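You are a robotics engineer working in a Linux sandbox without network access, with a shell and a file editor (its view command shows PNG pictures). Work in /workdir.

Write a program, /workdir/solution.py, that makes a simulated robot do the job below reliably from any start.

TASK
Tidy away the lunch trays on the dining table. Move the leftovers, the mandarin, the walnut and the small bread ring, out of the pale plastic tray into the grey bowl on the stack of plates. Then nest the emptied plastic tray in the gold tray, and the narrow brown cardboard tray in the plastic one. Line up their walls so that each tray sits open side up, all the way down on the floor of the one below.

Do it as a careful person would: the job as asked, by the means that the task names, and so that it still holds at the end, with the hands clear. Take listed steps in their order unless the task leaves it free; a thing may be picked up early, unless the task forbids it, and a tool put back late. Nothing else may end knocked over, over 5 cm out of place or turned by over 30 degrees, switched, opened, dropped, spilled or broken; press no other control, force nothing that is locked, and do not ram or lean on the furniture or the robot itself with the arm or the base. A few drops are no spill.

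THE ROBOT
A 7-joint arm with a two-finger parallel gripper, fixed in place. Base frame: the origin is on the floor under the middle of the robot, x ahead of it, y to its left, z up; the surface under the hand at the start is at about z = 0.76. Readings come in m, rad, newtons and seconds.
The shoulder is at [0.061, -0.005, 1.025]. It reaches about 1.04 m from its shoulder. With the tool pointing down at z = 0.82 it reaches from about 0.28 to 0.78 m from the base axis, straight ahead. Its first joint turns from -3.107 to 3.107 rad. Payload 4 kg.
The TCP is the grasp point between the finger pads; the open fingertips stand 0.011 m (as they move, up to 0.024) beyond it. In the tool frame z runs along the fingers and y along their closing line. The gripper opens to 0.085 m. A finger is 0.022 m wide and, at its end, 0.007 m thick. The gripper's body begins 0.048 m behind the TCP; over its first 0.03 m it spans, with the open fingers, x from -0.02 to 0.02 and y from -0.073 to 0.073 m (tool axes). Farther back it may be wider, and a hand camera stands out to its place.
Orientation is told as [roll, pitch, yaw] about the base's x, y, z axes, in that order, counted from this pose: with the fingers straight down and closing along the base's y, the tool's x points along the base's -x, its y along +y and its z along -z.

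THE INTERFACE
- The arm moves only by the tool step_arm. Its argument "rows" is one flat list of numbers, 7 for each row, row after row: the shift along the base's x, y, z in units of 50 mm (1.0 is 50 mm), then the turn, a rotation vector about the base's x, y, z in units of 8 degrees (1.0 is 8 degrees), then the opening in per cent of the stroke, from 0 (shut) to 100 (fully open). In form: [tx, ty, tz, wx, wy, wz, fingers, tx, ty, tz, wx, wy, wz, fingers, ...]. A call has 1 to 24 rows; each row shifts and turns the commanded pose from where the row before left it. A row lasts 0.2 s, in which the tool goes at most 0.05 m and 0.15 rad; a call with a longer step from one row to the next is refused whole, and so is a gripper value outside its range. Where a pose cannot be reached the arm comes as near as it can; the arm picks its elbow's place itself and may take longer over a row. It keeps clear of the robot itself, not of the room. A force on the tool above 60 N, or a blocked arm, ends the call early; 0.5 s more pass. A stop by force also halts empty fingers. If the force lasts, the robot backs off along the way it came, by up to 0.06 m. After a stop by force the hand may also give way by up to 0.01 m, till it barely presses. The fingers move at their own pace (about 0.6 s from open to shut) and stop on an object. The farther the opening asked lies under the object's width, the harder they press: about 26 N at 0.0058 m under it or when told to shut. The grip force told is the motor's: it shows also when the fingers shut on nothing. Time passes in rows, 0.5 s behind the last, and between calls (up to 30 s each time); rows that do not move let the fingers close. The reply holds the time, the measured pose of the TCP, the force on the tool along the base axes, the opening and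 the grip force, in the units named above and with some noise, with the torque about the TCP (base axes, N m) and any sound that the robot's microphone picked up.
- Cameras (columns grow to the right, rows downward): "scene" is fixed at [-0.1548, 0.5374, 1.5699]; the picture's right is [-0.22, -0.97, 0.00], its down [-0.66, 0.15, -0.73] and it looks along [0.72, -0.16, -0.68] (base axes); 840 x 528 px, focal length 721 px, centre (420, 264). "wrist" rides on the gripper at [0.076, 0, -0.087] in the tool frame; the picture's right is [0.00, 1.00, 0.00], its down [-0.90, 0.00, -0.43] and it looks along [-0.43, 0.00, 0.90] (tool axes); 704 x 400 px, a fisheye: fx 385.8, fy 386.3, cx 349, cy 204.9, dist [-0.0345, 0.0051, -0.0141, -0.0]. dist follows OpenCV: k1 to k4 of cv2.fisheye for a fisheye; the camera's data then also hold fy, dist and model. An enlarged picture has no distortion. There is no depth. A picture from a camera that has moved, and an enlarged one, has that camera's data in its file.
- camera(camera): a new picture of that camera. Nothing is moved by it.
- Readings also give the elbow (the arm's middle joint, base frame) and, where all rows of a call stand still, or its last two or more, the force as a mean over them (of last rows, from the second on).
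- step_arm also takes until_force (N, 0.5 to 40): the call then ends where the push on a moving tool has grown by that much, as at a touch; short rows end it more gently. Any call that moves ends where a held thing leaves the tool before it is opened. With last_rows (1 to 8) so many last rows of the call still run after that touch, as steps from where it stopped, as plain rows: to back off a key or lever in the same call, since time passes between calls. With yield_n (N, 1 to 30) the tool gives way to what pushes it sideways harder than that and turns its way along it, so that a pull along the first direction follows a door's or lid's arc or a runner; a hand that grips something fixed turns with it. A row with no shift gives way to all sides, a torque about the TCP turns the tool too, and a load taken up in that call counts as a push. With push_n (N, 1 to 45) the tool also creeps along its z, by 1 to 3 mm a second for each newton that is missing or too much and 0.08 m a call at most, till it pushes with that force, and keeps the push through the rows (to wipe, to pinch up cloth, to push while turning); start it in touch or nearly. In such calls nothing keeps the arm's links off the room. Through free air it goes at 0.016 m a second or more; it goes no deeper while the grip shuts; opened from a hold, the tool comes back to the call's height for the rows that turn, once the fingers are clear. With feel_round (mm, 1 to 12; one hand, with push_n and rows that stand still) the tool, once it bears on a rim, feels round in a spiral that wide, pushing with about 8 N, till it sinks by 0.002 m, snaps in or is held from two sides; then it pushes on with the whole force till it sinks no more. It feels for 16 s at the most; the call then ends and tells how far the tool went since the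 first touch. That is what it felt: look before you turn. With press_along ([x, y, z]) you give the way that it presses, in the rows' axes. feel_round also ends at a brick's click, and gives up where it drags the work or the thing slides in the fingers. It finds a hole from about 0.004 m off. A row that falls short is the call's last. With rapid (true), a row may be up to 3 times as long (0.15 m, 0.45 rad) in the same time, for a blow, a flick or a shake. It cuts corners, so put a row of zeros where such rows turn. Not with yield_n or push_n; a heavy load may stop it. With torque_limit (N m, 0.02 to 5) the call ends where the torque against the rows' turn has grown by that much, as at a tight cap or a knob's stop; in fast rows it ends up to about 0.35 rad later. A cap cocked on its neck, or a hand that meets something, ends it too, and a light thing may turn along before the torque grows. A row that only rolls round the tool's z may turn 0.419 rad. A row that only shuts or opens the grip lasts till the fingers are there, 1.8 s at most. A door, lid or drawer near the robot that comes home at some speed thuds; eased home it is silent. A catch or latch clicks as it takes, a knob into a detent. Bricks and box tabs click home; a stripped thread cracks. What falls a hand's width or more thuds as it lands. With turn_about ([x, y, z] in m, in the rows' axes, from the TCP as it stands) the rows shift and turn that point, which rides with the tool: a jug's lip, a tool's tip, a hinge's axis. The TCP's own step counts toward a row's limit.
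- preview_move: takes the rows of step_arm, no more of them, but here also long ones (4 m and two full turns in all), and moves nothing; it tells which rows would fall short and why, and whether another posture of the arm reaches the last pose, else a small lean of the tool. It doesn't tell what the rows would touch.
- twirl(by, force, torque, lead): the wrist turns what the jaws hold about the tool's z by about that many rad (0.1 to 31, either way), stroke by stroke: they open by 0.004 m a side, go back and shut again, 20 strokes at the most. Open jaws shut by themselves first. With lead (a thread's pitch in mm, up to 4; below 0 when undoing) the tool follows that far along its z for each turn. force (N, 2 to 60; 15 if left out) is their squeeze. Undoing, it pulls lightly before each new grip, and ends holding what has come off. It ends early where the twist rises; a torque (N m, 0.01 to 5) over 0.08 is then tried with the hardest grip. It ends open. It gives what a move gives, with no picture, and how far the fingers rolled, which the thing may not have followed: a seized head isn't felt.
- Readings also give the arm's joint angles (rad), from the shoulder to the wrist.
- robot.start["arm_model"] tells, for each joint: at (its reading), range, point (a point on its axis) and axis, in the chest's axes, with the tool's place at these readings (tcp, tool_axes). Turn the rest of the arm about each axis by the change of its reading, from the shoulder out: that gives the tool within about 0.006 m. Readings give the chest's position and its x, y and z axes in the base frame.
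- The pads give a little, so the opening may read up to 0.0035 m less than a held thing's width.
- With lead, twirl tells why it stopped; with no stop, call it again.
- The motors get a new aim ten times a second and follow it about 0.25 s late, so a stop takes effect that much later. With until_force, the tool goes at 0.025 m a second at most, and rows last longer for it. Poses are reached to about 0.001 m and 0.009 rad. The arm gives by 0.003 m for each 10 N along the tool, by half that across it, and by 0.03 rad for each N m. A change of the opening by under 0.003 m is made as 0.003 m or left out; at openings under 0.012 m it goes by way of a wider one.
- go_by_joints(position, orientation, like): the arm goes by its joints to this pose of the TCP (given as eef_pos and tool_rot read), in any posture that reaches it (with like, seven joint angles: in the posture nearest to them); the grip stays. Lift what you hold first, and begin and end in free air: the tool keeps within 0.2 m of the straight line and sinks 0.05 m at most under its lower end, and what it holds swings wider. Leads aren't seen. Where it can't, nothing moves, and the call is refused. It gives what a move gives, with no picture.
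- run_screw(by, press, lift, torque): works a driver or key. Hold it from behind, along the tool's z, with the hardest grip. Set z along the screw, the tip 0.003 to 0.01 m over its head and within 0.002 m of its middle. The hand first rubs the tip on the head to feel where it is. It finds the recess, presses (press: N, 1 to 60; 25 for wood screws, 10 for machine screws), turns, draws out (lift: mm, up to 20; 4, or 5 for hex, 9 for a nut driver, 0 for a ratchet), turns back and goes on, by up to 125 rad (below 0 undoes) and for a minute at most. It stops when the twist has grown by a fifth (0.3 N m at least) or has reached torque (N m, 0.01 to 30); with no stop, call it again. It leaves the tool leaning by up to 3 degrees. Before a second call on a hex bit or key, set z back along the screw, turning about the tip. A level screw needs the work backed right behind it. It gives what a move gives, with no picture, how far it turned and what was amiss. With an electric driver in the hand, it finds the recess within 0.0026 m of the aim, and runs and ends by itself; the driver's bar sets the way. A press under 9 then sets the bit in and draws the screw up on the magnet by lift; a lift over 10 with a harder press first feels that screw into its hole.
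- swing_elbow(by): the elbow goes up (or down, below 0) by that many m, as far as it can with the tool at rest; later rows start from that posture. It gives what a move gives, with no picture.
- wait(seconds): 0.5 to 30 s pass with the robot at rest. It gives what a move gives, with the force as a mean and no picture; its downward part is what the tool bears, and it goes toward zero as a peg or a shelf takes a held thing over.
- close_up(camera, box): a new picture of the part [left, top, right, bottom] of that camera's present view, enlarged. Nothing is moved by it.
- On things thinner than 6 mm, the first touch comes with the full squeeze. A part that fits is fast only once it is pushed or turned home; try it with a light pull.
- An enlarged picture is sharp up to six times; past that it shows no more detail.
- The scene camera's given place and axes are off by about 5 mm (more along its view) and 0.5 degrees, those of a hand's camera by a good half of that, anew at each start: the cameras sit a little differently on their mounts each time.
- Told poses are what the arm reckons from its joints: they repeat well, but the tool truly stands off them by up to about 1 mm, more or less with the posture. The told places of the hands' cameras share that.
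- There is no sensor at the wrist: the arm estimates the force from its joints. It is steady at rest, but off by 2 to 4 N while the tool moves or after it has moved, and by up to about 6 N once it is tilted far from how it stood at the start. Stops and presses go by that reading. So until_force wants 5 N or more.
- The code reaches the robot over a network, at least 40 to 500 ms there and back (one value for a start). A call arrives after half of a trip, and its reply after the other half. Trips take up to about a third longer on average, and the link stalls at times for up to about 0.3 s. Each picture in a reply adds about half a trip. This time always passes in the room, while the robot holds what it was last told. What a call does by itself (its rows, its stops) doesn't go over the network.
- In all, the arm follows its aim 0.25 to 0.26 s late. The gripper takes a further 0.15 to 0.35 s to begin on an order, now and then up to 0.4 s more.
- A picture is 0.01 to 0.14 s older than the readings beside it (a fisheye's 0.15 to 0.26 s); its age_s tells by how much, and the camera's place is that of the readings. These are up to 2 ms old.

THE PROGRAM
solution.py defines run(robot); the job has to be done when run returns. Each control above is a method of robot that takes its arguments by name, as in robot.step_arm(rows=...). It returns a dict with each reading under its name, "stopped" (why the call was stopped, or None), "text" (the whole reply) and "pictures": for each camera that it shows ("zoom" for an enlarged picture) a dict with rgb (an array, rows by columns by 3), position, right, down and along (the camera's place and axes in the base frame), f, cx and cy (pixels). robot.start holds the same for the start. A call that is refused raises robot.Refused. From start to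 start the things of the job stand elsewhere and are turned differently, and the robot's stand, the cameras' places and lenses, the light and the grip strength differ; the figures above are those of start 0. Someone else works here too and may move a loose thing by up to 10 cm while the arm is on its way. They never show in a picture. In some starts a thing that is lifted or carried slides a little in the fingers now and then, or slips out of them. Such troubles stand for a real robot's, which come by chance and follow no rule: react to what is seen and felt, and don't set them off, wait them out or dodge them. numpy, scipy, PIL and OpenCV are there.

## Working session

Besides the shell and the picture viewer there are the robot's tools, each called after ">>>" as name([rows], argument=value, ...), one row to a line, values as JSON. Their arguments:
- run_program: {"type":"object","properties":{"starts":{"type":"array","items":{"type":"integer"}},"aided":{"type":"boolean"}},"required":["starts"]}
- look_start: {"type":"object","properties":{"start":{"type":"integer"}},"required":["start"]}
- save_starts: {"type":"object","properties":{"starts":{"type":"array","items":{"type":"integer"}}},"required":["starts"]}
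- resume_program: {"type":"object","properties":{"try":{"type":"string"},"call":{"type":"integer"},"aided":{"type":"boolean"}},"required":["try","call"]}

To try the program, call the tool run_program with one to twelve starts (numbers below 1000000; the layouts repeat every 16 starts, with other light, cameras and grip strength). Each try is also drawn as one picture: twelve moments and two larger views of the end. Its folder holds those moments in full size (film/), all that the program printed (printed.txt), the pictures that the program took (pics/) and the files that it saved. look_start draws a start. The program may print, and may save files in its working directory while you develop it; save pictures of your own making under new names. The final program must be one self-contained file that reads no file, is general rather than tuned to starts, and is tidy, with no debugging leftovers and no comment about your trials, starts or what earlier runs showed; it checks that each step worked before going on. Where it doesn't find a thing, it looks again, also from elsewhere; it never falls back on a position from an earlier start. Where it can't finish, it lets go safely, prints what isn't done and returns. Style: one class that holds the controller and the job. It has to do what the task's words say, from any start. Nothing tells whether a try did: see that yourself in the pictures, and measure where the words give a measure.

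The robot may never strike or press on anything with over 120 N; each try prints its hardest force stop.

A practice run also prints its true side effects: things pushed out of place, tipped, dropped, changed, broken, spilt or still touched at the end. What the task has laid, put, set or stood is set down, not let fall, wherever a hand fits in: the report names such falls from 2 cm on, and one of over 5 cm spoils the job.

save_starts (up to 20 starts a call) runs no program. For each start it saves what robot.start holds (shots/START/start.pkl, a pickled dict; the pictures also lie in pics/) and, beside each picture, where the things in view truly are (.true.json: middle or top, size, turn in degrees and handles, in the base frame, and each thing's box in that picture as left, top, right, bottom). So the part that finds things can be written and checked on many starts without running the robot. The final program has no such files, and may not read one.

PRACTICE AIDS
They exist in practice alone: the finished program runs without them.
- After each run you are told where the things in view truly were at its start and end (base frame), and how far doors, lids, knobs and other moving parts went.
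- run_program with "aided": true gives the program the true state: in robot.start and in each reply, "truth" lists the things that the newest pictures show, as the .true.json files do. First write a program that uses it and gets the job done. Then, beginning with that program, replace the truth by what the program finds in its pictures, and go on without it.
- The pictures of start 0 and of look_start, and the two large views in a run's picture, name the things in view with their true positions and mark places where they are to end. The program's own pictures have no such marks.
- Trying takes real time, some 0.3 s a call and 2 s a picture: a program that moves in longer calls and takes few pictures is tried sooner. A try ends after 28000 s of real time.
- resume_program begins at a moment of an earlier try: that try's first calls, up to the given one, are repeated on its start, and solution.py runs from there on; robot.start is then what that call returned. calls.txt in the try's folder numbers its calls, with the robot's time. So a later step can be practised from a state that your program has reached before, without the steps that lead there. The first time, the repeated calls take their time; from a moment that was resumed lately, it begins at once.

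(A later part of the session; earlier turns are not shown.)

```bash
cd /workdir; sed -n 521,1100p src/main.py
```

```text
        return span - np.clip(span, self.near, self.far)

    def within_reach(self, pose, slack=0.0):
        """The pose shifted level towards or away from the robot until the arm reaches it."""
        arm, excess = self.wrist(pose) - self.shoulder, self.excess(pose)
        shift = (excess - np.clip(excess, -slack, slack)) * arm[:2] * np.linalg.norm(arm) / (arm[:2] @ arm[:2])
        return frame((*-shift, 0)) @ pose

    def aimed(self, point, head, local, headroom=0.0):
        """The tool pose with that heading that has the point at local in its frame. It leans as little as
        lets the arm reach it, and the headroom above it too."""
        azimuth = self.azimuth(point)
        for lean in sorted(np.arange(-0.5, 0.7, 0.02), key=abs):
            rotation = turn(lean * np.sin(azimuth), -lean * np.cos(azimuth)) @ turn(z=head) @ DOWN
            pose = frame(point - rotation @ local, rotation)
            if self.excess(pose) == 0 and self.excess(raised(pose, headroom)) == 0:
                return pose
        raise RuntimeError("the place is out of reach")

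    def awkwardness(self, pose):
        """A cost for the wrist's twist: beyond its limit, or far from the present one."""
        twist = self.twist(pose)
        return max(abs(twist) - MAX_TWIST, 0) + 0.0005 * abs(twist - self.twist(self.tool()))

    # ------------------------------------------------------------------------------------ moving

    def unfold(self):
        """Bring the arm into the elbow-up posture that all later moves start from."""
        azimuth = self.azimuth(self.tool()[:3, 3])
        twist = np.clip(self.state["joint angles"][6], -2.3, 2.3)
        pose = self.station(azimuth, twist)
        arm = self.wrist(pose) - self.shoulder
        bend = np.arccos((arm @ arm - self.upper_arm ** 2 - self.forearm ** 2) / (2 * self.upper_arm * self.forearm))
        lean = np.arctan2(np.hypot(*arm[:2]), arm[2]) - np.angle(self.upper_arm + self.forearm * np.exp(1j * bend))
        self.state = self.robot.go_by_joints(
            position=pose[:3, 3].tolist(),
            orientation=Rotation.from_matrix(pose[:3, :3] @ TOLD_ZERO).as_euler("xyz").tolist(),
            like=np.array([azimuth, lean, 0, bend, 0, np.pi - lean - bend, twist]).tolist())

    def station(self, azimuth, twist):
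        """A tool pose high above the table."""
        position = self.shoulder[:2] + 0.45 * np.array([np.cos(azimuth), np.sin(azimuth)])
        return frame((*position, SWEEP_Z), turn(z=azimuth + twist) @ DOWN)

    def route(self, goal, step, floor):
        """Poses from here to the goal that take the TCP, or the held thing, along a straight line, no lower
        than floor(point). The wrist never turns through its limit."""
        pivot = self.in_hand[:3, 3] if self.held else np.zeros(3)

        def coordinates(pose):
            point, head = carried(pose, pivot), self.azimuth(self.wrist(pose)) + self.twist(pose)
            return np.array([*point, head - self.azimuth(point), *rotvec(turn(z=-head) @ pose[:3, :3] @ DOWN)])

        def between(share):
            point, (twist,), lean = np.split(first + share * (last - first), (3, 4))
            point[2] = point[2] if floor is None else floor(point)
            rotation = turn(z=self.azimuth(point) + twist) @ turn(*lean) @ DOWN
            return self.within_reach(frame(point - rotation @ pivot, rotation), slack)

        start = self.tool()
        first, last = coordinates(start), coordinates(goal)
        slack = max(abs(self.excess(start)), abs(self.excess(goal)))
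        for count in range(1, 200):
            shares = np.arange(1, count) / count
            path = [*map(between, shares - 0.08 * np.sin(2 * np.pi * shares)), goal]
            if all(close(a, b, step, min(0.145, 6 * step)) for a, b in zip([start, *path], path)):
                return path
        raise RuntimeError("there is no smooth way there")

    def follow(self, path, **options):
        """Run through the poses, one a row, and see that what is held stays so. False after a stop."""
        for first in range(0, len(path), 24):
            poses = [self.tool(), *path[first:first + 24]]
            rows = [[*(b[:3, 3] - a[:3, 3]) / 0.05, *rotvec(b[:3, :3] @ a[:3, :3].T) / np.radians(8),
                     100 * self.opening / STROKE] for a, b in zip(poses, poses[1:])]
            self.state = self.robot.step_arm(rows=np.ravel(rows).tolist(), **options)
            self.check_hold()
            if self.state["stopped"]:
                return False
        return True

    def move(self, goal, step=0.04, floor=None):
        """Go to a pose through free air."""
        for _ in range(3):
            if self.follow(self.route(goal, step, floor)):
                if close(self.tool(), goal, 0.008, 0.04):
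                    return
            elif "left the tool" not in self.state["stopped"]:
                break
        raise RuntimeError("the arm did not get where it was sent")

    def feel(self, goal, step=0.003):
        """Go slowly to a pose, or until something is touched. Returns how much higher the tool has ended."""
        for _ in range(3):
            if self.follow(self.route(goal, step, None), until_force=TOUCH) or "left the tool" not in self.state["stopped"]:
                break
        return self.tool()[2, 3] - goal[2, 3]

    def rise(self, height=CLEAR_Z):
        """Take the empty hand up, open it and bring a sagging elbow back to the top."""
        tool = self.tool()
        if tool[2, 3] < height - 0.01:
            self.move(self.within_reach(raised(tool, height - tool[2, 3])))
        self.opening = STROKE
        if abs(self.state["joint angles"][2]) > 0.4:
            with suppress(self.robot.Refused):
                self.state = self.robot.swing_elbow(by=0.2)

    # ------------------------------------------------------------------------------------ holding

    def grip(self, opening):
        """Set the jaws. Returns how far something holds them open beyond that."""
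        self.opening = opening
        self.follow([self.tool()])
        return self.state["finger_gap"] - opening

    def take(self, thing):
        self.held, self.in_hand = thing, np.linalg.inv(self.tool()) @ self.places.pop(thing)

    def held_pose(self):
        return self.tool() @ self.in_hand

    def underside(self):
        return carried(self.held_pose(), body_points(self.held))[:, 2].min()

    def holding_at(self, pose):
        """The tool pose that brings the held thing to this pose."""
        return pose @ np.linalg.inv(self.in_hand)

    def part(self):
        """Note that the held thing now rests below the hand."""
        thing, pose = self.held, self.held_pose()
        self.places[thing], self.held = levelled(pose, self.resting_height(thing, pose)), None
        return thing

    def check_hold(self):
        if self.held and self.state["finger_gap"] < self.opening + 0.0012:
            raise RuntimeError(f"the {self.part().name} slipped out of the fingers")

    def release(self, retreat):
        """Open the jaws just enough and draw them straight up."""
        thing = self.part()
        self.grip(0.012 if thing in TRAYS else self.state["finger_gap"] + 0.009)
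        self.move(raised(self.tool(), retreat), 0.012)

    def let_go(self):
        """Set down what is held, and take the hand clear."""
        with suppress(RuntimeError, self.robot.Refused):
            if self.held:
                self.feel(raised(self.tool(), TABLE_Z - self.underside()), 0.004)
                self.release(0.04)
        with suppress(RuntimeError, self.robot.Refused):
            self.rise()

    # ------------------------------------------------------------------------------------ finding

    def look(self):
        picture = self.robot.camera(camera="wrist")["pictures"]["wrist"]
        return hide_fingers(make_view(picture, self.mount), self.tool(), self.state["finger_gap"])

    def look_at(self, pose, twist, height=0.17):
        point = pose[:3, 3]
        self.rise()
        self.move(self.aimed(point, self.azimuth(point) + np.clip(twist, -2.4, 2.4), (-0.025, 0, height)))
        return self.look()

    def resting_height(self, thing, pose):
        """The height of a thing's pose if it rests at this place."""
        if thing is BOWL:
            return BOWL.rim_z
        if thing in LEFTOVERS:
            holders = {other: place for other, place in self.places.items() if other not in LEFTOVERS}
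            around = pose[:3, 3] + 0.007 * grid((-1, 0, 1), (-1, 0, 1), (0,))
            return np.median(ground(holders, around)) + thing.height / 2
        below = BELOW.get(thing)
        if below in self.places and distance(pose, self.places[below]) < 0.03:
            return self.resting_height(below, self.places[below]) - below.height + WALL + thing.height
        return TABLE_Z + thing.height

    def spot(self, view, thing, reach=0.8):
        """The rough pose of a thing anywhere on the table before the robot, or None."""
        centre = np.array([0.5, 0.1, TABLE_Z])
        if thing is BOWL:
            return spot_mat(view, centre, reach)
        if thing in TRAYS:
            return spot_tray(view, thing, centre + (0, 0, thing.height), reach - 0.1)
        return spot_leftover(view, thing, centre + (0, 0, 0.008 + thing.height / 2), reach)

    def measure(self, view, thing, guess, reach):
        """The pose of a thing within reach of the guess, from a near view, or None."""
        guess = levelled(guess, self.resting_height(thing, guess))
        if thing is BOWL:
            return spot_bowl(view, guess[:3, 3], reach)
        if thing in LEFTOVERS:
            pose = spot_leftover(view, thing, guess[:3, 3], reach)
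            return None if pose is None else along_sight(view, pose, self.resting_height(thing, pose))
        guesses, spotted = [guess], spot_tray(view, thing, guess[:3, 3], reach)
        if spotted is not None and not (distance(spotted, guess) < 0.008
                                        and abs(np.sin(heading(spotted) - heading(guess))) < 0.06):
            guesses.append(along_sight(view, spotted, self.resting_height(thing, spotted)))
        best = max((measure_tray(view, thing, start) for start in guesses), key=lambda fit: fit.count)
        return best.pose if best.count else None

    def guesses(self, thing):
        """Where to look for a thing: where it was, where it belongs, where the scene camera shows it, and
        where a sweep of the hand camera shows it."""
        yield self.places.pop(thing, None)
        if thing in LEFTOVERS:
            yield from (self.places.get(holder) for holder in (BOWL, PLASTIC))
        yield self.spot(self.scene(), thing)
        middle = np.mean([self.azimuth(pose[:3, 3]) for pose in self.places.values()] or [0.0])
        for offset in (0.0, 0.45, 0.9, -0.45, -0.9):
            self.rise(SWEEP_Z)
            self.move(self.station(np.clip(middle + offset, -1.3, 1.3), np.copysign(1.6, self.twist(self.tool()))))
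            yield self.spot(self.look(), thing)
            yield self.spot(self.scene(), thing)

    def scene(self):
        return make_view(self.robot.camera(camera="scene")["pictures"]["scene"])

    def find(self, thing):
        """Measure a thing from close above, searching for it if need be. Returns the view that shows it."""
        tried = []
        for guess in self.guesses(thing):
            if guess is None or any(close(guess, other, 0.02, 0.2) for other in tried):
                continue
            tried.append(guess)
            twist, misses = self.twist(self.tool()), 0
            for _ in range(4):
                if misses == 2 or not 0.15 < distance(guess, frame(self.shoulder)) < 0.92:
                    break
                view = self.look_at(levelled(guess, self.resting_height(thing, guess)), twist)
                pose = self.measure(view, thing, guess, 0.14)
                if pose is None:
                    twist, misses = twist - np.copysign(2.2, twist), misses + 1
                elif distance(pose, guess) > 0.04:
                    guess = pose
                else:
                    self.places[thing] = pose
                    return view
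        raise LookupError(f"the {thing.name} is nowhere to be seen")

    def confirm(self, thing, view):
        """Measure again a thing that should still be where it was."""
        known = self.places[thing]
        if thing in TRAYS:
            fit = fit_tray([view], thing, known, (0.005, 0.005, 0.001, 0, 0, 0.03))
            pose = fit.pose if fit.count else None
        else:
            pose = self.measure(view, thing, known, 0.012)
        if pose is None or distance(pose, known) > 0.01:
            raise RuntimeError(f"the {thing.name} is not where it was")
        self.places[thing] = pose

    def get_ready(self):
        """Get a first idea of the table, and calibrate the hand camera on three views of the cardboard tray."""
        scene = self.scene()
        spotted = {thing: self.spot(scene, thing) for thing in (*TRAYS, BOWL) if thing not in self.places}
        self.places.update({thing: pose for thing, pose in spotted.items() if pose is not None})
        self.unfold()
        views = [self.find(CARDBOARD)]
        pose, twist = self.places[CARDBOARD], self.twist(self.tool())
        way = -np.copysign(1.6, twist)
        for share, height in ((1, 0.12), (2, 0.17)) if abs(twist) > 0.8 else ((-1, 0.12), (1, 0.17)):
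            views.append(self.look_at(pose, twist + share * way, height))
        fit = fit_tray(views, CARDBOARD, levelled(pose, self.resting_height(CARDBOARD, pose)),
                       (0.02, 0.02, 0, 0, 0, 0.1), (0.004, 0.004, 0.004, 0.008, 0.008, 0.008))
        if not all(fit_tray([altered(view, pose=view.pose @ fit.mount)], CARDBOARD, fit.pose, (0.001,) * 6).count
                   for view in views):
            raise RuntimeError("the views of the cardboard tray do not agree")
        self.mount, self.places[CARDBOARD] = self.mount @ fit.mount, fit.pose
        return True

    # ------------------------------------------------------------------------------------ the leftovers

    def lies_in(self, item, holder):
        if item not in self.places or holder not in self.places:
            return False
        x, y, _ = carried(np.linalg.inv(self.places[holder]), self.places[item][:3, 3])
        return np.hypot(x, y) < 0.06 if holder is BOWL else outside_outline(holder, x, y) < 0

    def survey(self, holder, wanted):
        """Measure the bowl or the plastic tray and the leftovers in it; search on if the wanted one isn't there."""
        view = self.find(holder)
        seen = {item: self.measure(view, item, self.places[holder], 0.06 if holder is BOWL else 0.11)
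                for item in LEFTOVERS}
        self.places.update({item: pose for item, pose in seen.items() if pose is not None})
        if seen[wanted] is None:
            self.find(wanted)

    def plan_grasp(self, item, head):
        """The tool pose and the opening with which the fingers get lowest around a leftover, closing across
        that heading or nearly so."""
        others = {thing: pose for thing, pose in self.places.items() if thing is not item}
        tips = self.places[item][:3, 3] - (0, 0, min(0.009, item.height / 2 - 0.002))
        square = self.aimed(tips, head, (0, 0, tip_reach(item.width)), 0.055)
        options = []
        for angle, shift, room in product(np.radians(range(0, 360, 10)), (0, -0.003, 0.003, -0.006, 0.006), (0.014, 0.008)):
            width = np.hypot(item.width * np.cos(angle), item.length * np.sin(angle))
            pose = square @ frame(rotation=turn(z=angle)) @ frame((shift, 0, 0))
            points = carried(pose, hand_points(width, width + room))
            rises = [max(overlap(others, points, margin) + 0.002, 0) for margin in (0.001, 0.0025, 0.004)]
            askew = abs(wrap(angle * item.symmetry)) / item.symmetry
            cost = (3 * rises[0] + rises[1] + 0.5 * rises[2] + abs(pose[2, 1]) * width + 0.03 * askew + 0.4 * abs(shift)
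                    - 0.4 * room + self.awkwardness(pose) - 0.001 * abs(self.twist(pose)))
            options.append((cost, raised(pose, rises[0]), width + room))
        return min(options, key=lambda option: option[0])[1:]

    def reach_down(self, pose):
        self.move(raised(pose, 0.025), 0.015)
        if self.feel(pose, 0.004) > 0.003:
            self.move(raised(self.tool(), 0.03), 0.015)
            raise RuntimeError("the fingers met something on their way down")

    def squeeze(self, item):
        """Close on a leftover until the jaws press it steadily. The brittle ring gets one narrow try only."""
        first = item.width - item.squeeze
        openings = [first] if item is RING else np.arange(first, 0.6 * item.width, -0.0035)
        return any(self.grip(opening) > 0.0018 for opening in openings)

    def pick_leftover(self, item):
        """The ring is six-sided to the touch, and its width is sure only across the corners: the hand turns
        until it feels them."""
        for offset in np.radians((0, 20, 40, 10, 30, 50) if item is RING else (0,)):
            head = heading(self.places[PLASTIC if item is RING else item]) + offset
            grasp, self.opening = self.plan_grasp(item, head)
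            if self.tool()[2, 3] > grasp[2, 3] + 0.12:
                self.move(self.within_reach(raised(grasp, 0.11)))
            self.move(raised(grasp, 0.055))
            self.confirm(item, self.look())
            grasp, opening = self.plan_grasp(item, head)
            self.opening = opening
            self.reach_down(grasp)
            if self.squeeze(item):
                return self.take(item)
            self.grip(opening)
            self.move(raised(grasp, 0.055), 0.015)
        raise RuntimeError(f"the fingers found no hold on the {item.name}")

    def plan_release(self):
        """The tool pose that sets the held leftover down lowest in the bowl, with room to open the fingers."""
        bowl, gap, body = self.places[BOWL], self.state["finger_gap"], body_points(self.held)
        hand, options = hand_points(gap, gap + 0.009), []
        for radius, bearing in product((0.016, 0.026, 0.034, 0.042), np.radians(range(0, 360, 30))):
            spot = carried(bowl, (radius * np.cos(bearing), radius * np.sin(bearing), -0.05))
            square = self.aimed(spot, bearing, self.in_hand[:3, 3], 0.08)
            for angle in np.radians(range(0, 360, 30)):
                pose = square @ frame(rotation=turn(z=angle))
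                resting = overlap(self.places, carried(pose @ self.in_hand, body), 0.001)
                rise = max(resting, overlap(self.places, carried(pose, hand), 0.004)) + 0.002
                options.append((2 * rise - resting + self.awkwardness(pose), raised(pose, rise)))
        return min(options, key=lambda option: option[0])[1]

    def put_in_bowl(self):
        """Carry the held leftover low to the bowl, over its rim and down onto its floor."""
        item, bowl = self.held, self.places[BOWL]

        def floor(point):
            from_bowl = np.linalg.norm(point[:2] - bowl[:2, 3])
            return np.interp(from_bowl, (0.135, 0.2), (BOWL.rim_z + 0.016, CARRY_Z)) + item.height / 2

        def carrying(tool):
            point = carried(tool, self.in_hand[:3, 3])
            return raised(tool, floor(point) - point[2])

        release = self.plan_release()
        self.move(carrying(self.tool()), 0.012)
        self.move(carrying(release), 0.035, floor)
        self.confirm(BOWL, hide(self.look(), self.held_pose(), body_points(item)))
        release = frame(self.places[BOWL][:3, 3] - bowl[:3, 3]) @ release
        self.move(raised(release, 0.025), 0.015)
        self.feel(release)
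        self.release(carrying(release)[2, 3] - self.tool()[2, 3])

    def clear_leftover(self, item):
        if BOWL not in self.places or not any(other in self.places for other in LEFTOVERS):
            self.find(BOWL)
        self.survey(BOWL if self.lies_in(item, BOWL) else PLASTIC, item)
        if not self.lies_in(item, BOWL):
            self.pick_leftover(item)
            self.put_in_bowl()
            self.survey(BOWL, item)
        return self.lies_in(item, BOWL)

    # ------------------------------------------------------------------------------------ the trays

    def seat(self, tray, half_turn=0):
        """The pose of a tray that sits on the floor of the one below."""
        below = self.places[BELOW[tray]]
        return levelled(below, self.resting_height(tray, below)) @ frame(rotation=turn(z=half_turn * np.pi))

    def is_nested(self, tray):
        """Whether the tray lies flat at its seat's height, with all its corners inside the one below."""
        pose, seat = self.places[tray], self.seat(tray)
        corners = grid((-1, 1), (-1, 1), (0,)) * (tray.length / 2 - CORNER, tray.width / 2 - CORNER, 0)
        x, y, z = carried(np.linalg.inv(seat) @ pose, corners).T
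        return (outside_outline(BELOW[tray], x, y) + CORNER + WALL).max() < 0.003 and np.abs(z).max() < 0.005

    def plan_pinch(self, tray):
        """A pinch on a long wall that the arm reaches both where the tray is and at its seat: the tool's pose
        in the tray's frame, the opening, and whether the seat is to be taken half a turn round."""
        pose, options = self.places[tray], []
        for side, end, lean, opening in product((-1, 1), (-1, 1), np.arange(-3, 4) * 0.1, (0.026, 0.013)):
            rotation = turn(z=0 if end > 0 else np.pi) @ turn(y=lean) @ DOWN
            tips = (end * (tray.length / 2 - PINCH_FROM_END), side * (tray.width - WALL) / 2, 0.011 * abs(lean) - 0.0145)
            pinch = frame(tips - rotation[:, 2] * tip_reach(WALL), rotation)
            rise = max(overlap(self.places, carried(pose @ pinch, hand_points(opening)), 0.002) + 0.001, 0)
            for half_turn in (0, 1):
                start, goal = pose @ pinch, self.seat(tray, half_turn) @ pinch
                strain = sum(abs(self.excess(raised(tool, height))) for tool in (start, goal) for height in (0, 0.05))
                stretch = sum(np.linalg.norm(self.wrist(tool) - self.shoulder) for tool in (start, goal))
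                cost = (strain + 2 * rise + 0.01 * abs(lean) - 0.2 * opening + 0.002 * stretch
                        + 0.2 * (self.awkwardness(start) + max(abs(self.twist(goal)) - MAX_TWIST, 0))
                        + 0.0004 * abs(self.twist(goal) - self.twist(start)))
                options.append((cost, raised(pinch, rise), opening, half_turn))
        return min(options, key=lambda option: option[0])[1:]

    def pick_tray(self, tray, pinch, opening):
        self.opening = opening
        self.move(raised(self.places[tray] @ pinch, 0.055))
        self.confirm(tray, self.look())
        self.reach_down(self.places[tray] @ pinch)
        if not 0.002 < self.grip(0.0) < 0.007:
            self.grip(opening)
            raise RuntimeError(f"the fingers missed the wall of the {tray.name}")
        self.take(tray)
        self.move(raised(self.tool(), max(CARRY_Z - self.underside(), 0.03)), 0.01)

    def sight_held_tray(self):
        """Measure how the tray lies in the fingers. Returns the view of what is around it."""
        view = self.look()
        fit = fit_held_tray(view, self.held, self.held_pose())
        if not fit.count:
            raise RuntimeError(f"the {self.held.name} hangs askew in the fingers")
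        self.in_hand = np.linalg.inv(self.tool()) @ fit.pose
        return hide(view, fit.pose, body_points(self.held) * 1.01)

    def lower_into_seat(self, half_turn):
        """Bring the held tray down onto the floor of the one below. False if it gets caught on the way."""
        tray, below = self.held, BELOW[self.held]
        end, side = np.sign(np.linalg.inv(self.in_hand)[:2, 3])
        play = (below.length - tray.length) / 2 - WALL
        finger_room = max(0.0125 - (below.width - tray.width) / 2 + WALL, 0)
        edge = frame((end * tray.length / 2, 0, -tray.height))

        def tool_for(back, height, slant=0.0):
            """With the lower edge of the end under the camera that far back from its place and above it."""
            shift = frame((-end * back, -side * finger_room, height), turn(y=end * slant))
            return self.holding_at(self.seat(tray, half_turn) @ edge @ shift @ np.linalg.inv(edge))

        self.move(tool_for(max(0.005 - play, 0), CARRY_Z - TABLE_Z - WALL), 0.025)
        self.confirm(below, self.sight_held_tray())
        if play > 0.004:
            self.move(tool_for(0, 0.024), 0.008)
        else:
            # A tight fit: dip one end in, slide it against the end wall, and the other end is sure to clear.
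            self.move(tool_for(0.004, 0.027, 0.06), 0.008)
            if self.feel(tool_for(0.004, 0.014, 0.06)) > 0.003:
                return False
            self.move(tool_for(-play - 0.002, 0.014, 0.06), 0.0025)
            self.move(tool_for(-play - 0.0025, 0.012), 0.0025)
        self.feel(tool_for(0 if play > 0.004 else -play - 0.001, -0.002), 0.0025)
        self.sight_held_tray()
        heights = carried(self.held_pose(), body_points(tray)[1::2])[:, 2] - self.seat(tray)[2, 3]
        return heights.mean() < 0.006 and heights.max() < 0.012

    def put_in_tray(self, half_turn):
        """Seat the held tray, or else take it back to where it came from."""
        home = self.held_pose()
        try:
            for _ in range(3):
                self.sight_held_tray()
                if self.lower_into_seat(half_turn):
                    return self.release(0.04)
                self.move(raised(self.tool(), max(CARRY_Z - self.underside(), 0.01)), 0.01)
            raise RuntimeError(f"the {self.held.name} does not go all the way down")
        except RuntimeError:
            if self.held:
                self.move(raised(self.tool(), max(CARRY_Z - self.underside(), 0)), 0.01)
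                self.move(self.holding_at(levelled(home, home[2, 3])), 0.025)
            raise

    def nest(self, tray):
        self.find(BELOW[tray])
        self.find(tray)
        if not self.is_nested(tray):
            pinch, opening, half_turn = self.plan_pinch(tray)
            self.pick_tray(tray, pinch, opening)
            self.put_in_tray(half_turn)
            self.find(BELOW[tray])
            self.find(tray)
        return self.is_nested(tray)

    # ------------------------------------------------------------------------------------ the job

    def attempt(self, step, *things):
        """Repeat a step until it has worked."""
        for _ in range(ATTEMPTS):
            try:
                if step(*things):
                    return True
            except LookupError as trouble:
                print(f"Giving up on this step: {trouble}.")
                self.let_go()
                return False
            except (RuntimeError, self.robot.Refused) as trouble:
                print(f"Starting this step again: {trouble}.")
                self.let_go()
        return False

    def tidy(self):
        """Go through the job, leaving alone what is seen to be done. Returns what is not done."""
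        undone = [f"the {item.name} is not in the bowl" for item in LEFTOVERS
                  if not self.attempt(self.clear_leftover, item)]
        blocked = any(self.lies_in(item, PLASTIC) for item in LEFTOVERS)
        for tray, below in BELOW.items():
            blocked = blocked or not self.attempt(self.nest, tray)
            if blocked:
                undone.append(f"the {tray.name} is not nested in the {below.name}")
        return undone

    def run(self):
        if self.attempt(self.get_ready):
            self.tidy()
            undone = self.tidy()
        else:
            undone = ["nothing was moved, as the hand camera could not be calibrated"]
        self.let_go()
        print("Not done: " + "; ".join(undone) + "." if undone else "The leftovers are in the bowl and the trays are nested.")


def run(robot):
    LunchTrays(robot).run()
```

```bash
cd /workdir; cat dev/wrap.py; ls runs/016_start0 runs/016_start0/film; cat dev/show.py
```

```text
# ======== dev wrapper
import pickle, time as _time
np.set_printoptions(precision=4,suppress=True,linewidth=220)
LOG=[]; DEPTH=[0]
def _f(P): return 'None' if P is None else '[%.4f %.4f %.4f h%.1f t%.1f]'%(*P[:3,3],np.degrees(heading(P)),np.degrees(np.arccos(min(1,abs(P[2,2])))))
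class Dev(LunchTrays):
    def follow(s,path,**o):
        try: return super().follow(path,**o)
        finally:
            r=s.state; E=s.tool(); T=path[-1]
            print('   mv t=%.1f n%d'%(r['t'],len(path)),_f(T),'e',np.round((E[:3,3]-T[:3,3])*1e3,1),'tw %.2f q3 %.2f q7 %.2f'%(s.twist(E),r['joint angles'][2],r['joint angles'][6]),'F',r['ft_force'],'ask %.1f gap %.1f/%.1f'%(s.opening*1e3,r['finger_gap']*1e3,r['gripper_force']),(r['stopped'] or '')[:70],[l for l in r['text'].split('\n') if 'sound' in l or 'hear' in l] or '')
    def look(s):
        rep=s.robot.camera(camera='wrist')
        LOG.append(('look',{**{k:v for k,v in s.state.items() if k not in('pictures','truth')},'mount':s.mount,'places':{k.name:v for k,v in s.places.items()},'held':s.held and s.held.name,'in_hand':s.in_hand},rep)); print('   look',len(LOG)-1)
        return hide_fingers(make_view(rep['pictures']['wrist'], s.mount), s.tool(), s.state["finger_gap"])
    def measure(s,view,thing,guess,reach):
        P=super().measure(view,thing,guess,reach); print('   measure',thing.name,_f(P)); return P
    def confirm(s,thing,view):
        super().confirm(thing,view); print('   confirm',thing.name,_f(s.places[thing]))
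    def sight_held_tray(s):
        a=s.in_hand; v=super().sight_held_tray(); d=np.linalg.inv(a)@s.in_hand
        print('   held',_f(s.held_pose()),'slid',np.round(d[:3,3]*1e3,1),np.round(np.degrees(rotvec(d[:3,:3])),1)); return v
    def attempt(s,step,*things):
        print('STEP',step.__name__,*[t.name for t in things],'t=%.1f'%s.state['t']); ok=super().attempt(step,*things)
        if not things: print('   mount',np.round(s.mount[:3,3]*1e3,1),np.round(rotvec(s.mount[:3,:3])*1e3,1))
        return ok
_mt=measure_tray
def measure_tray(view,tray,guess):
    f=_mt(view,tray,guess); print('     fit',tray.name,_f(f.pose),'%.2f %d'%(f.support,f.count)); return f
def run(robot):
    try: Dev(robot).run()
    finally: pickle.dump(LOG,open('log.pkl','wb')); print(' '*3000)
runs/016_start0:
calls.txt
film
film.png
log.pkl
pics
printed.txt
solution.py

runs/016_start0/film:
00_0s.png
01_15s.png
02_33s.png
03_51s.png
04_72s.png
05_91s.png
06_105s.png
07_127s.png
08_153s.png
09_185s.png
10_222s.png
11_253s.png
import sys,pickle,cv2,numpy as np
sys.path.insert(0,'dev'); from mont import mont
L=pickle.load(open(sys.argv[1]+'/log.pkl','rb'))
if len(sys.argv)==2: print([(i,l[0]) for i,l in enumerate(L)]); sys.exit()
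ims=[]
for i in map(int,sys.argv[4:]):
    im=np.ascontiguousarray(list(L[i][2]['pictures'].values())[0]['rgb'][...,::-1]); cv2.putText(im,f'{i} {L[i][0]}',(5,18),0,0.6,(0,0,255),2); ims.append(im)
mont(ims,int(sys.argv[2]),'dev/m.png',float(sys.argv[3]))
```

```bash
cd /workdir; sed 's/ *$//' runs/016_start0/printed.txt | cut -c1-190 | head -150
```

```text
STEP get_ready t=0.0
   mv t=9.8 n6 [0.3649 0.2116 0.9520 h164.7 t0.0] e [-0.6 -0.4 -0.1] tw 2.24 q3 -0.07 q7 2.24 F [1.5, 0.8, -2.0] ask 85.0 gap 85.1/0.0
   look 0
     fit cardboard tray [0.3808 0.2168 0.7870 h68.1 t2.1] 1.00 88
     fit cardboard tray [0.3808 0.2169 0.7870 h68.1 t2.1] 1.00 88
   measure cardboard tray [0.3808 0.2168 0.7870 h68.1 t2.1]
   mv t=14.8 n17 [0.3887 0.2405 0.9070 h71.7 t0.0] e [-0.1  0.8  0.2] tw 0.60 q3 0.26 q7 0.74 F [-0.1, 1.2, 1.7] ask 85.0 gap 85.1/0.2
   look 1
   mv t=15.6 n1 [0.3886 0.2413 0.9200 h71.7 t0.1] e [-0.3 -0.5  0.3] tw 0.61 q3 0.26 q7 0.74 F [-0.1, 1.9, -1.8] ask 85.0 gap 85.1/0.0
   mv t=19.6 n17 [0.4043 0.2083 0.9570 h-19.9 t0.0] e [ 0.9  0.2 -0.3] tw -0.90 q3 0.69 q7 -0.62 F [-0.8, 1.9, -2.2] ask 85.0 gap 85.1/0.2
   look 2
   mount [ 4.8 -4.1  3.5] [-1.4 -6.7 -9.8]
STEP clear_leftover mandarin t=19.6
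   mv t=25.0 n16 [0.3986 0.6086 1.0085 h11.1 t8.0] e [-0.6 -0.2 -0.8] tw -0.87 q3 0.20 q7 -0.82 F [0.2, 1.0, -0.9] ask 85.0 gap 85.1/0.0
   look 3
   measure bowl [0.3720 0.6440 0.8380 h0.0 t0.0]
   mv t=28.2 n13 [0.6321 0.3695 0.9550 h-15.0 t0.0] e [-0.   0.1  0.7] tw -0.84 q3 0.29 q7 -0.78 F [-1.9, 0.6, -0.5] ask 85.0 gap 85.1/0.1
   look 4
     fit plastic tray [0.6076 0.3822 0.7853 h-45.0 t0.0] 0.93 214
   measure plastic tray [0.6076 0.3822 0.7853 h-45.0 t0.0]
   measure mandarin [0.5799 0.4416 0.7863 h-50.0 t0.0]
   measure walnut [0.6344 0.3255 0.7778 h15.0 t0.0]
   measure bread ring [0.6083 0.3820 0.7698 h-55.0 t0.0]
   mv t=33.4 n14 [0.5799 0.4356 0.9072 h-90.0 t0.0] e [0.1 0.3 0.5] tw -2.28 q3 0.45 q7 -2.14 F [0.4, -0.1, 0.1] ask 64.0 gap 64.3/0.1
   mv t=34.4 n2 [0.5799 0.4356 0.8522 h-90.0 t0.0] e [-0.2 -0.5 -0.8] tw -2.28 q3 0.44 q7 -2.11 F [-1.1, 0.3, 1.0] ask 64.0 gap 64.0/0.1
   look 5
   measure mandarin [0.5791 0.4424 0.7863 h-65.0 t0.0]
   confirm mandarin [0.5791 0.4424 0.7863 h-65.0 t0.0]
   mv t=35.9 n2 [0.5791 0.4364 0.8222 h-90.0 t0.0] e [-0.1 -0.1 -0.1] tw -2.28 q3 0.43 q7 -2.11 F [-0.3, 0.9, 2.0] ask 64.0 gap 64.0/0.2
   mv t=38.4 n10 [0.5791 0.4364 0.7972 h-90.0 t0.0] e [ 0.1 -0.   0.4] tw -2.28 q3 0.42 q7 -2.10 F [-0.9, -0.1, -0.8] ask 64.0 gap 64.0/0.0
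   mv t=39.4 n1 [0.5792 0.4364 0.7976 h-90.1 t0.1] e [0.  0.  0.4] tw -2.27 q3 0.42 q7 -2.09 F [-0.6, -0.1, -0.1] ask 51.5 gap 54.4/8.5
   mv t=41.4 n5 [0.5792 0.4364 0.8387 h-89.6 t0.1] e [ 0.3 -0.1  0.1] tw -2.27 q3 0.43 q7 -2.10 F [-0.8, 0.0, -2.7] ask 51.5 gap 54.4/8.1
   mv t=44.9 n15 [0.3829 0.6247 0.8876 h-60.0 t1.1] e [ 0.   0.2 -0.8] tw -2.15 q3 0.38 q7 -2.05 F [1.9, -0.8, -1.1] ask 51.5 gap 54.4/7.8
   look 6
   measure bowl [0.3710 0.6430 0.8380 h0.0 t0.0]
   confirm bowl [0.3710 0.6430 0.8380 h0.0 t0.0]
   mv t=46.6 n5 [0.3819 0.6237 0.8386 h-60.0 t1.1] e [-0.2  0.3 -0.4] tw -2.15 q3 0.37 q7 -2.03 F [0.9, 1.1, -2.5] ask 51.5 gap 54.4/8.3
   mv t=49.8 n13 [0.3819 0.6237 0.8136 h-60.0 t1.1] e [ 0.3  0.3 -0. ] tw -2.15 q3 0.37 q7 -2.02 F [0.1, 2.1, 0.4] ask 51.5 gap 54.4/7.7
   mv t=50.7 n1 [0.3822 0.6240 0.8136 h-60.2 t1.4] e [-0.1 -0.2  0.4] tw -2.14 q3 0.37 q7 -2.02 F [0.8, 1.8, 1.2] ask 63.4 gap 63.4/0.0
   mv t=53.2 n10 [0.3821 0.6238 0.8880 h-59.8 t1.3] e [-0.1 -0.1  0.6] tw -2.15 q3 0.37 q7 -2.05 F [1.5, 0.8, -2.3] ask 63.4 gap 63.4/0.0
   mv t=54.8 n1 [0.3801 0.6200 0.9200 h-59.9 t1.3] e [ 0.1 -0.  -1.6] tw -2.14 q3 0.37 q7 -2.06 F [0.5, 1.1, -2.6] ask 63.4 gap 63.4/0.1
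   mv t=56.3 n4 [0.3768 0.6064 1.0058 h-58.5 t5.7] e [0.1 0.3 0.7] tw -2.12 q3 0.36 q7 -2.02 F [0.5, 0.1, -0.7] ask 85.0 gap 85.1/0.1
   look 7
   measure bowl [0.3720 0.6440 0.8380 h0.0 t0.0]
   measure mandarin [0.3793 0.6298 0.8000 h25.0 t0.0]
   measure walnut None
   measure bread ring None
STEP clear_leftover walnut t=56.3
   mv t=60.3 n13 [0.6094 0.3573 0.9550 h-85.9 t0.0] e [0.1 0.3 1.1] tw -2.08 q3 0.47 q7 -1.93 F [0.8, 0.7, -2.1] ask 85.0 gap 85.1/0.0
   look 8
     fit plastic tray [0.6077 0.3826 0.7865 h-45.0 t0.0] 0.94 213
   measure plastic tray [0.6077 0.3826 0.7865 h-45.0 t0.0]
   measure mandarin None
   measure walnut [0.6336 0.3253 0.7790 h15.0 t0.0]
   measure bread ring [0.6082 0.3824 0.7710 h-90.0 t0.0]
   mv t=66.4 n19 [0.6336 0.3253 0.9035 h15.0 t0.0] e [-0.6 -0.1 -1.1] tw -0.26 q3 0.13 q7 -0.20 F [0.0, 1.4, 0.4] ask 45.0 gap 45.1/0.0
   mv t=67.3 n2 [0.6336 0.3253 0.8485 h15.0 t0.0] e [ 0.4 -0.1  0.4] tw -0.26 q3 0.13 q7 -0.20 F [1.4, 0.5, -1.0] ask 45.0 gap 45.1/0.0
   look 9
   measure walnut [0.6383 0.3242 0.7790 h10.0 t0.0]
   confirm walnut [0.6383 0.3242 0.7790 h10.0 t0.0]
   mv t=69.0 n3 [0.6325 0.3226 0.8185 h15.0 t0.0] e [-0.4 -0.   0.1] tw -0.27 q3 0.13 q7 -0.20 F [0.8, 0.1, -0.8] ask 45.0 gap 45.1/0.0
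   mv t=71.6 n10 [0.6325 0.3226 0.7935 h15.0 t0.0] e [-0.1 -0.3 -0.1] tw -0.26 q3 0.12 q7 -0.19 F [0.4, 0.7, -0.8] ask 45.0 gap 45.1/0.1
   mv t=72.7 n1 [0.6324 0.3223 0.7934 h15.1 t0.1] e [0.3 1.  1.4] tw -0.26 q3 0.12 q7 -0.19 F [-0.2, -0.6, -0.6] ask 25.5 gap 29.4/14.9
   mv t=74.9 n5 [0.6327 0.3233 0.8343 h15.0 t0.0] e [ 0.1 -0.5 -0.8] tw -0.26 q3 0.16 q7 -0.18 F [0.2, 0.9, -2.3] ask 25.5 gap 29.4/14.8
   mv t=80.3 n24 [0.3567 0.6668 0.8828 h120.0 t5.7] e [-1.1 -0.3 -0. ] tw 0.94 q3 -0.19 q7 0.90 F [0.4, -1.2, 0.6] ask 25.5 gap 29.4/15.0
   look 10
   measure bowl [0.3730 0.6460 0.8380 h0.0 t0.0]
   confirm bowl [0.3730 0.6460 0.8380 h0.0 t0.0]
   mv t=81.7 n4 [0.3577 0.6688 0.8383 h120.0 t5.7] e [1.1 0.8 0.4] tw 0.94 q3 -0.19 q7 0.90 F [0.4, -0.1, -1.8] ask 25.5 gap 29.4/14.7
   mv t=84.9 n13 [0.3577 0.6688 0.8133 h120.0 t5.7] e [-0.3 -0.7 -0.6] tw 0.93 q3 -0.18 q7 0.88 F [0.6, 1.7, -0.4] ask 25.5 gap 29.4/14.8
   mv t=86.0 n1 [0.3574 0.6681 0.8127 h119.7 t5.6] e [0.2 0.9 0.1] tw 0.93 q3 -0.18 q7 0.88 F [0.6, 1.2, -1.5] ask 38.4 gap 38.7/0.1
   mv t=88.6 n9 [0.3576 0.6690 0.8829 h119.7 t5.6] e [ 0.1 -0.3  0.4] tw 0.93 q3 -0.19 q7 0.90 F [0.4, 0.9, -1.0] ask 38.4 gap 38.7/0.0
   mv t=89.3 n1 [0.3534 0.6588 0.9200 h119.7 t5.6] e [-0.3 -0.8 -1.2] tw 0.93 q3 -0.19 q7 0.90 F [-0.4, 2.9, -2.7] ask 38.4 gap 38.7/0.0
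   mv t=91.2 n4 [0.3496 0.6435 1.0082 h117.7 t9.2] e [-0.2  0.4  1.2] tw 0.90 q3 -0.20 q7 0.87 F [-0.2, 1.1, -1.1] ask 85.0 gap 85.1/0.0
   look 11
   measure bowl [0.3720 0.6430 0.8380 h0.0 t0.0]
   measure mandarin [0.3791 0.6286 0.8000 h85.0 t0.0]
   measure walnut [0.3573 0.6729 0.7915 h-70.0 t0.0]
   measure bread ring None
STEP clear_leftover bread ring t=91.2
   mv t=94.7 n14 [0.6062 0.4056 0.9553 h87.1 t1.1] e [0.5 0.1 0.2] tw 0.88 q3 -0.12 q7 0.85 F [-0.4, 1.8, -2.3] ask 85.0 gap 85.1/0.1
   look 12
     fit plastic tray [0.6081 0.3834 0.7864 h-44.9 t0.0] 0.75 199
   measure plastic tray [0.6081 0.3834 0.7864 h-44.9 t0.0]
   measure mandarin None
   measure walnut None
   measure bread ring [0.6082 0.3834 0.7709 h-60.0 t0.0]
   mv t=98.8 n9 [0.6082 0.3834 0.8993 h135.1 t0.0] e [-0.4  0.5  0.5] tw 1.73 q3 -0.25 q7 1.66 F [1.5, -0.5, 1.4] ask 59.0 gap 59.2/0.1
   mv t=99.7 n2 [0.6082 0.3834 0.8443 h135.1 t0.0] e [ 0.4 -0.8 -1.9] tw 1.73 q3 -0.25 q7 1.64 F [2.1, 0.8, 1.2] ask 59.0 gap 59.2/0.0
   look 13
   measure bread ring [0.6089 0.3842 0.7709 h-40.0 t0.0]
   confirm bread ring [0.6089 0.3842 0.7709 h-40.0 t0.0]
   mv t=101.3 n2 [0.6089 0.3842 0.8143 h135.1 t0.0] e [-0.1  0.7  1.1] tw 1.74 q3 -0.25 q7 1.65 F [-0.5, 0.1, -0.7] ask 59.0 gap 59.2/0.0
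   mv t=103.9 n10 [0.6089 0.3842 0.7893 h135.1 t0.0] e [-0.4 -0.5 -0.7] tw 1.75 q3 -0.25 q7 1.64 F [1.9, 0.7, -1.0] ask 59.0 gap 59.2/0.1
   mv t=105.0 n1 [0.6085 0.3837 0.7886 h135.3 t0.3] e [0.  0.  0.3] tw 1.75 q3 -0.25 q7 1.64 F [1.9, 0.7, -1.0] ask 42.1 gap 44.8/10.0
   mv t=107.0 n5 [0.6085 0.3837 0.8285 h135.3 t0.4] e [ 0.   0.2 -0.1] tw 1.74 q3 -0.26 q7 1.65 F [-0.6, -0.5, -1.9] ask 42.1 gap 44.8/9.5
   mv t=111.8 n21 [0.3537 0.6702 0.8773 h120.0 t6.9] e [ 0.4 -0.1  0.8] tw 0.93 q3 -0.19 q7 0.89 F [-0.9, 0.3, -0.4] ask 42.1 gap 44.8/9.8
   look 14
   measure bowl [0.3730 0.6470 0.8380 h0.0 t0.0]
   confirm bowl [0.3730 0.6470 0.8380 h0.0 t0.0]
   mv t=112.8 n2 [0.3547 0.6742 0.8527 h120.0 t6.9] e [-0.4  0.6 -0.8] tw 0.93 q3 -0.19 q7 0.89 F [0.5, 0.4, 0.6] ask 42.1 gap 44.8/10.2
   mv t=115.8 n12 [0.3547 0.6742 0.8277 h120.0 t6.9] e [ 0.3 -0.3  1.6] tw 0.93 q3 -0.19 q7 0.88 F [1.2, 0.6, 1.2] ask 42.1 gap 44.8/9.6
   mv t=117.0 n1 [0.3550 0.6739 0.8293 h119.9 t6.9] e [-0.4 -0.2 -1.2] tw 0.93 q3 -0.19 q7 0.88 F [1.4, 1.0, -1.6] ask 53.8 gap 54.4/0.0
   mv t=118.8 n6 [0.3546 0.6737 0.8761 h119.9 t6.9] e [ 0.1  0.4 -0.2] tw 0.93 q3 -0.19 q7 0.89 F [-0.9, 0.6, -1.1] ask 53.8 gap 54.4/0.1
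   mv t=119.9 n2 [0.3517 0.6671 0.9200 h119.9 t6.9] e [-0.2 -0.2  0.8] tw 0.93 q3 -0.19 q7 0.90 F [-1.5, 2.4, -2.0] ask 53.8 gap 54.4/0.1
   mv t=121.3 n4 [0.3496 0.6445 1.0082 h117.7 t9.2] e [ 0.2  0.2 -0.9] tw 0.90 q3 -0.19 q7 0.86 F [1.7, 0.9, -3.6] ask 85.0 gap 85.1/0.0
   look 15
   measure bowl [0.3710 0.6430 0.8380 h0.0 t0.0]
   measure mandarin [0.3783 0.6281 0.8000 h65.0 t0.0]
   measure walnut None
   measure bread ring [0.3593 0.6715 0.7835 h-90.0 t0.0]
STEP nest plastic tray t=121.3
   mv t=126.6 n23 [0.7486 0.1965 0.9507 h66.3 t5.7] e [-0.8 -0.3  0.5] tw 0.87 q3 -0.02 q7 0.88 F [1.0, 1.1, -1.0] ask 85.0 gap 85.1/0.1
   look 16
     fit gold tray [0.7465 0.1886 0.7795 h-55.2 t0.0] 1.00 128
     fit gold tray [0.7466 0.1886 0.7795 h-55.2 t0.0] 1.00 128
   measure gold tray [0.7465 0.1886 0.7795 h-55.2 t0.0]
   mv t=131.2 n10 [0.6074 0.4063 0.9553 h85.2 t1.1] e [ 1.4 -0.7 -0.2] tw 0.85 q3 -0.06 q7 0.84 F [0.9, 2.2, -1.8] ask 85.0 gap 85.1/0.0
   look 17
     fit plastic tray [0.6079 0.3828 0.7858 h-44.9 t0.0] 0.75 199
   measure plastic tray [0.6079 0.3828 0.7858 h-44.9 t0.0]
   mv t=134.9 n9 [0.5411 0.3640 0.8504 h135.1 t0.0] e [0.3 0.  0.4] tw 1.70 q3 -0.22 q7 1.59 F [0.5, 1.7, 0.7] ask 26.0 gap 26.2/0.0
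   look 18
   confirm plastic tray [0.6090 0.3829 0.7836 h-45.0 t0.0]
   mv t=136.4 n4 [0.5422 0.3641 0.8183 h135.0 t0.0] e [-0.7 -0.5  0. ] tw 1.70 q3 -0.22 q7 1.59 F [1.5, 1.9, -0.9] ask 26.0 gap 26.2/0.0
   mv t=138.9 n10 [0.5422 0.3641 0.7933 h135.0 t0.0] e [-0.1  0.6  0.2] tw 1.70 q3 -0.22 q7 1.58 F [2.6, 0.1, -0.7] ask 26.0 gap 26.2/0.0
   mv t=140.3 n1 [0.5421 0.3647 0.7935 h135.1 t0.2] e [ 0.5 -0.2  0.2] tw 1.70 q3 -0.21 q7 1.57 F [1.3, 1.1, 0.8] ask 0.0 gap 3.8/22.5
   mv t=142.2 n7 [0.5426 0.3645 0.8401 h134.7 t0.2] e [-0.4  0.1 -0.1] tw 1.69 q3 -0.23 q7 1.58 F [-0.3, 0.3, -3.0] ask 0.0 gap 3.8/22.6
   look 19
   held [0.6105 0.3844 0.8294 h-45.3 t0.4] slid [ 0.3  2.4 -0.2] [ 0.2  0.3 -0.3]
   mv t=146.6 n14 [0.6791 0.1831 0.8403 h124.8 t0.4] e [-0.  -0.1 -1.2] tw 1.88 q3 -0.21 q7 1.79 F [0.8, 0.8, -2.1] ask 0.0 gap 3.8/22.0
   look 20
   held [0.7496 0.1916 0.8299 h-55.0 t1.6] slid [-0.6  0.1  1.2] [-1.6 -0.2 -0. ]
   confirm gold tray [0.7477 0.1884 0.7795 h-55.4 t0.0]
   mv t=148.8 n4 [0.6803 0.1824 0.8205 h124.6 t1.6] e [-0.5  0.5  0.6] tw 1.88 q3 -0.21 q7 1.78 F [2.1, -0.1, -3.4] ask 0.0 gap 3.8/22.9
   mv t=152.9 n16 [0.6803 0.1824 0.7945 h124.6 t1.6] e [0.  0.3 3. ] tw 1.88 q3 -0.18 q7 1.80 F [0.2, 0.7, -0.6] ask 0.0 gap 3.8/22.7 stopped in row 16: the force on the tool changed by as m
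   look 21
   held [0.7509 0.1903 0.7904 h-55.7 t0.5] slid [ 0.3 -0.4  0.4] [-0.5 -0.3 -0.2]
   mv t=154.9 n1 [0.6803 0.1827 0.7975 h124.5 t1.6] e [0.1 0.2 0.3] tw 1.88 q3 -0.18 q7 1.80 F [2.2, 1.1, -0.4] ask 12.0 gap 11.5/0.1
   mv t=156.5 n5 [0.6804 0.1829 0.8378 h124.5 t1.6] e [ 0.  -0.3 -0.2] tw 1.88 q3 -0.19 q7 1.80 F [0.9, 0.6, -2.7] ask 12.0 gap 12.2/0.0
   mv t=157.8 n3 [0.6804 0.1826 0.9200 h124.5 t1.6] e [-0.3  0.3  0.7] tw 1.88 q3 -0.21 q7 1.81 F [1.5, 2.0, -2.5] ask 12.0 gap 12.2/0.0
   mv t=159.2 n2 [0.7241 0.2065 0.9492 h123.5 t3.4] e [ 0.  -0.1 -0.6] tw 1.85 q3 -0.19 q7 1.81 F [2.9, 0.1, -1.6] ask 85.0 gap 85.1/0.0
   look 22
     fit gold tray [0.7437 0.1852 0.7800 h-55.0 t0.0] 0.60 108
   measure gold tray [0.7437 0.1852 0.7800 h-55.0 t0.0]
   mv t=160.9 n1 [0.7279 0.2088 0.9583 h121.7 t3.4] e [0.3 0.2 0. ] tw 1.82 q3 -0.18 q7 1.79 F [-0.7, -0.6, -2.7] ask 85.0 gap 85.1/0.1
   look 23
     fit plastic tray [0.7452 0.1875 0.7884 h-55.2 t0.0] 0.76 196
   measure plastic tray [0.7452 0.1875 0.7884 h-55.2 t0.0]
STEP nest cardboard tray t=160.9
```

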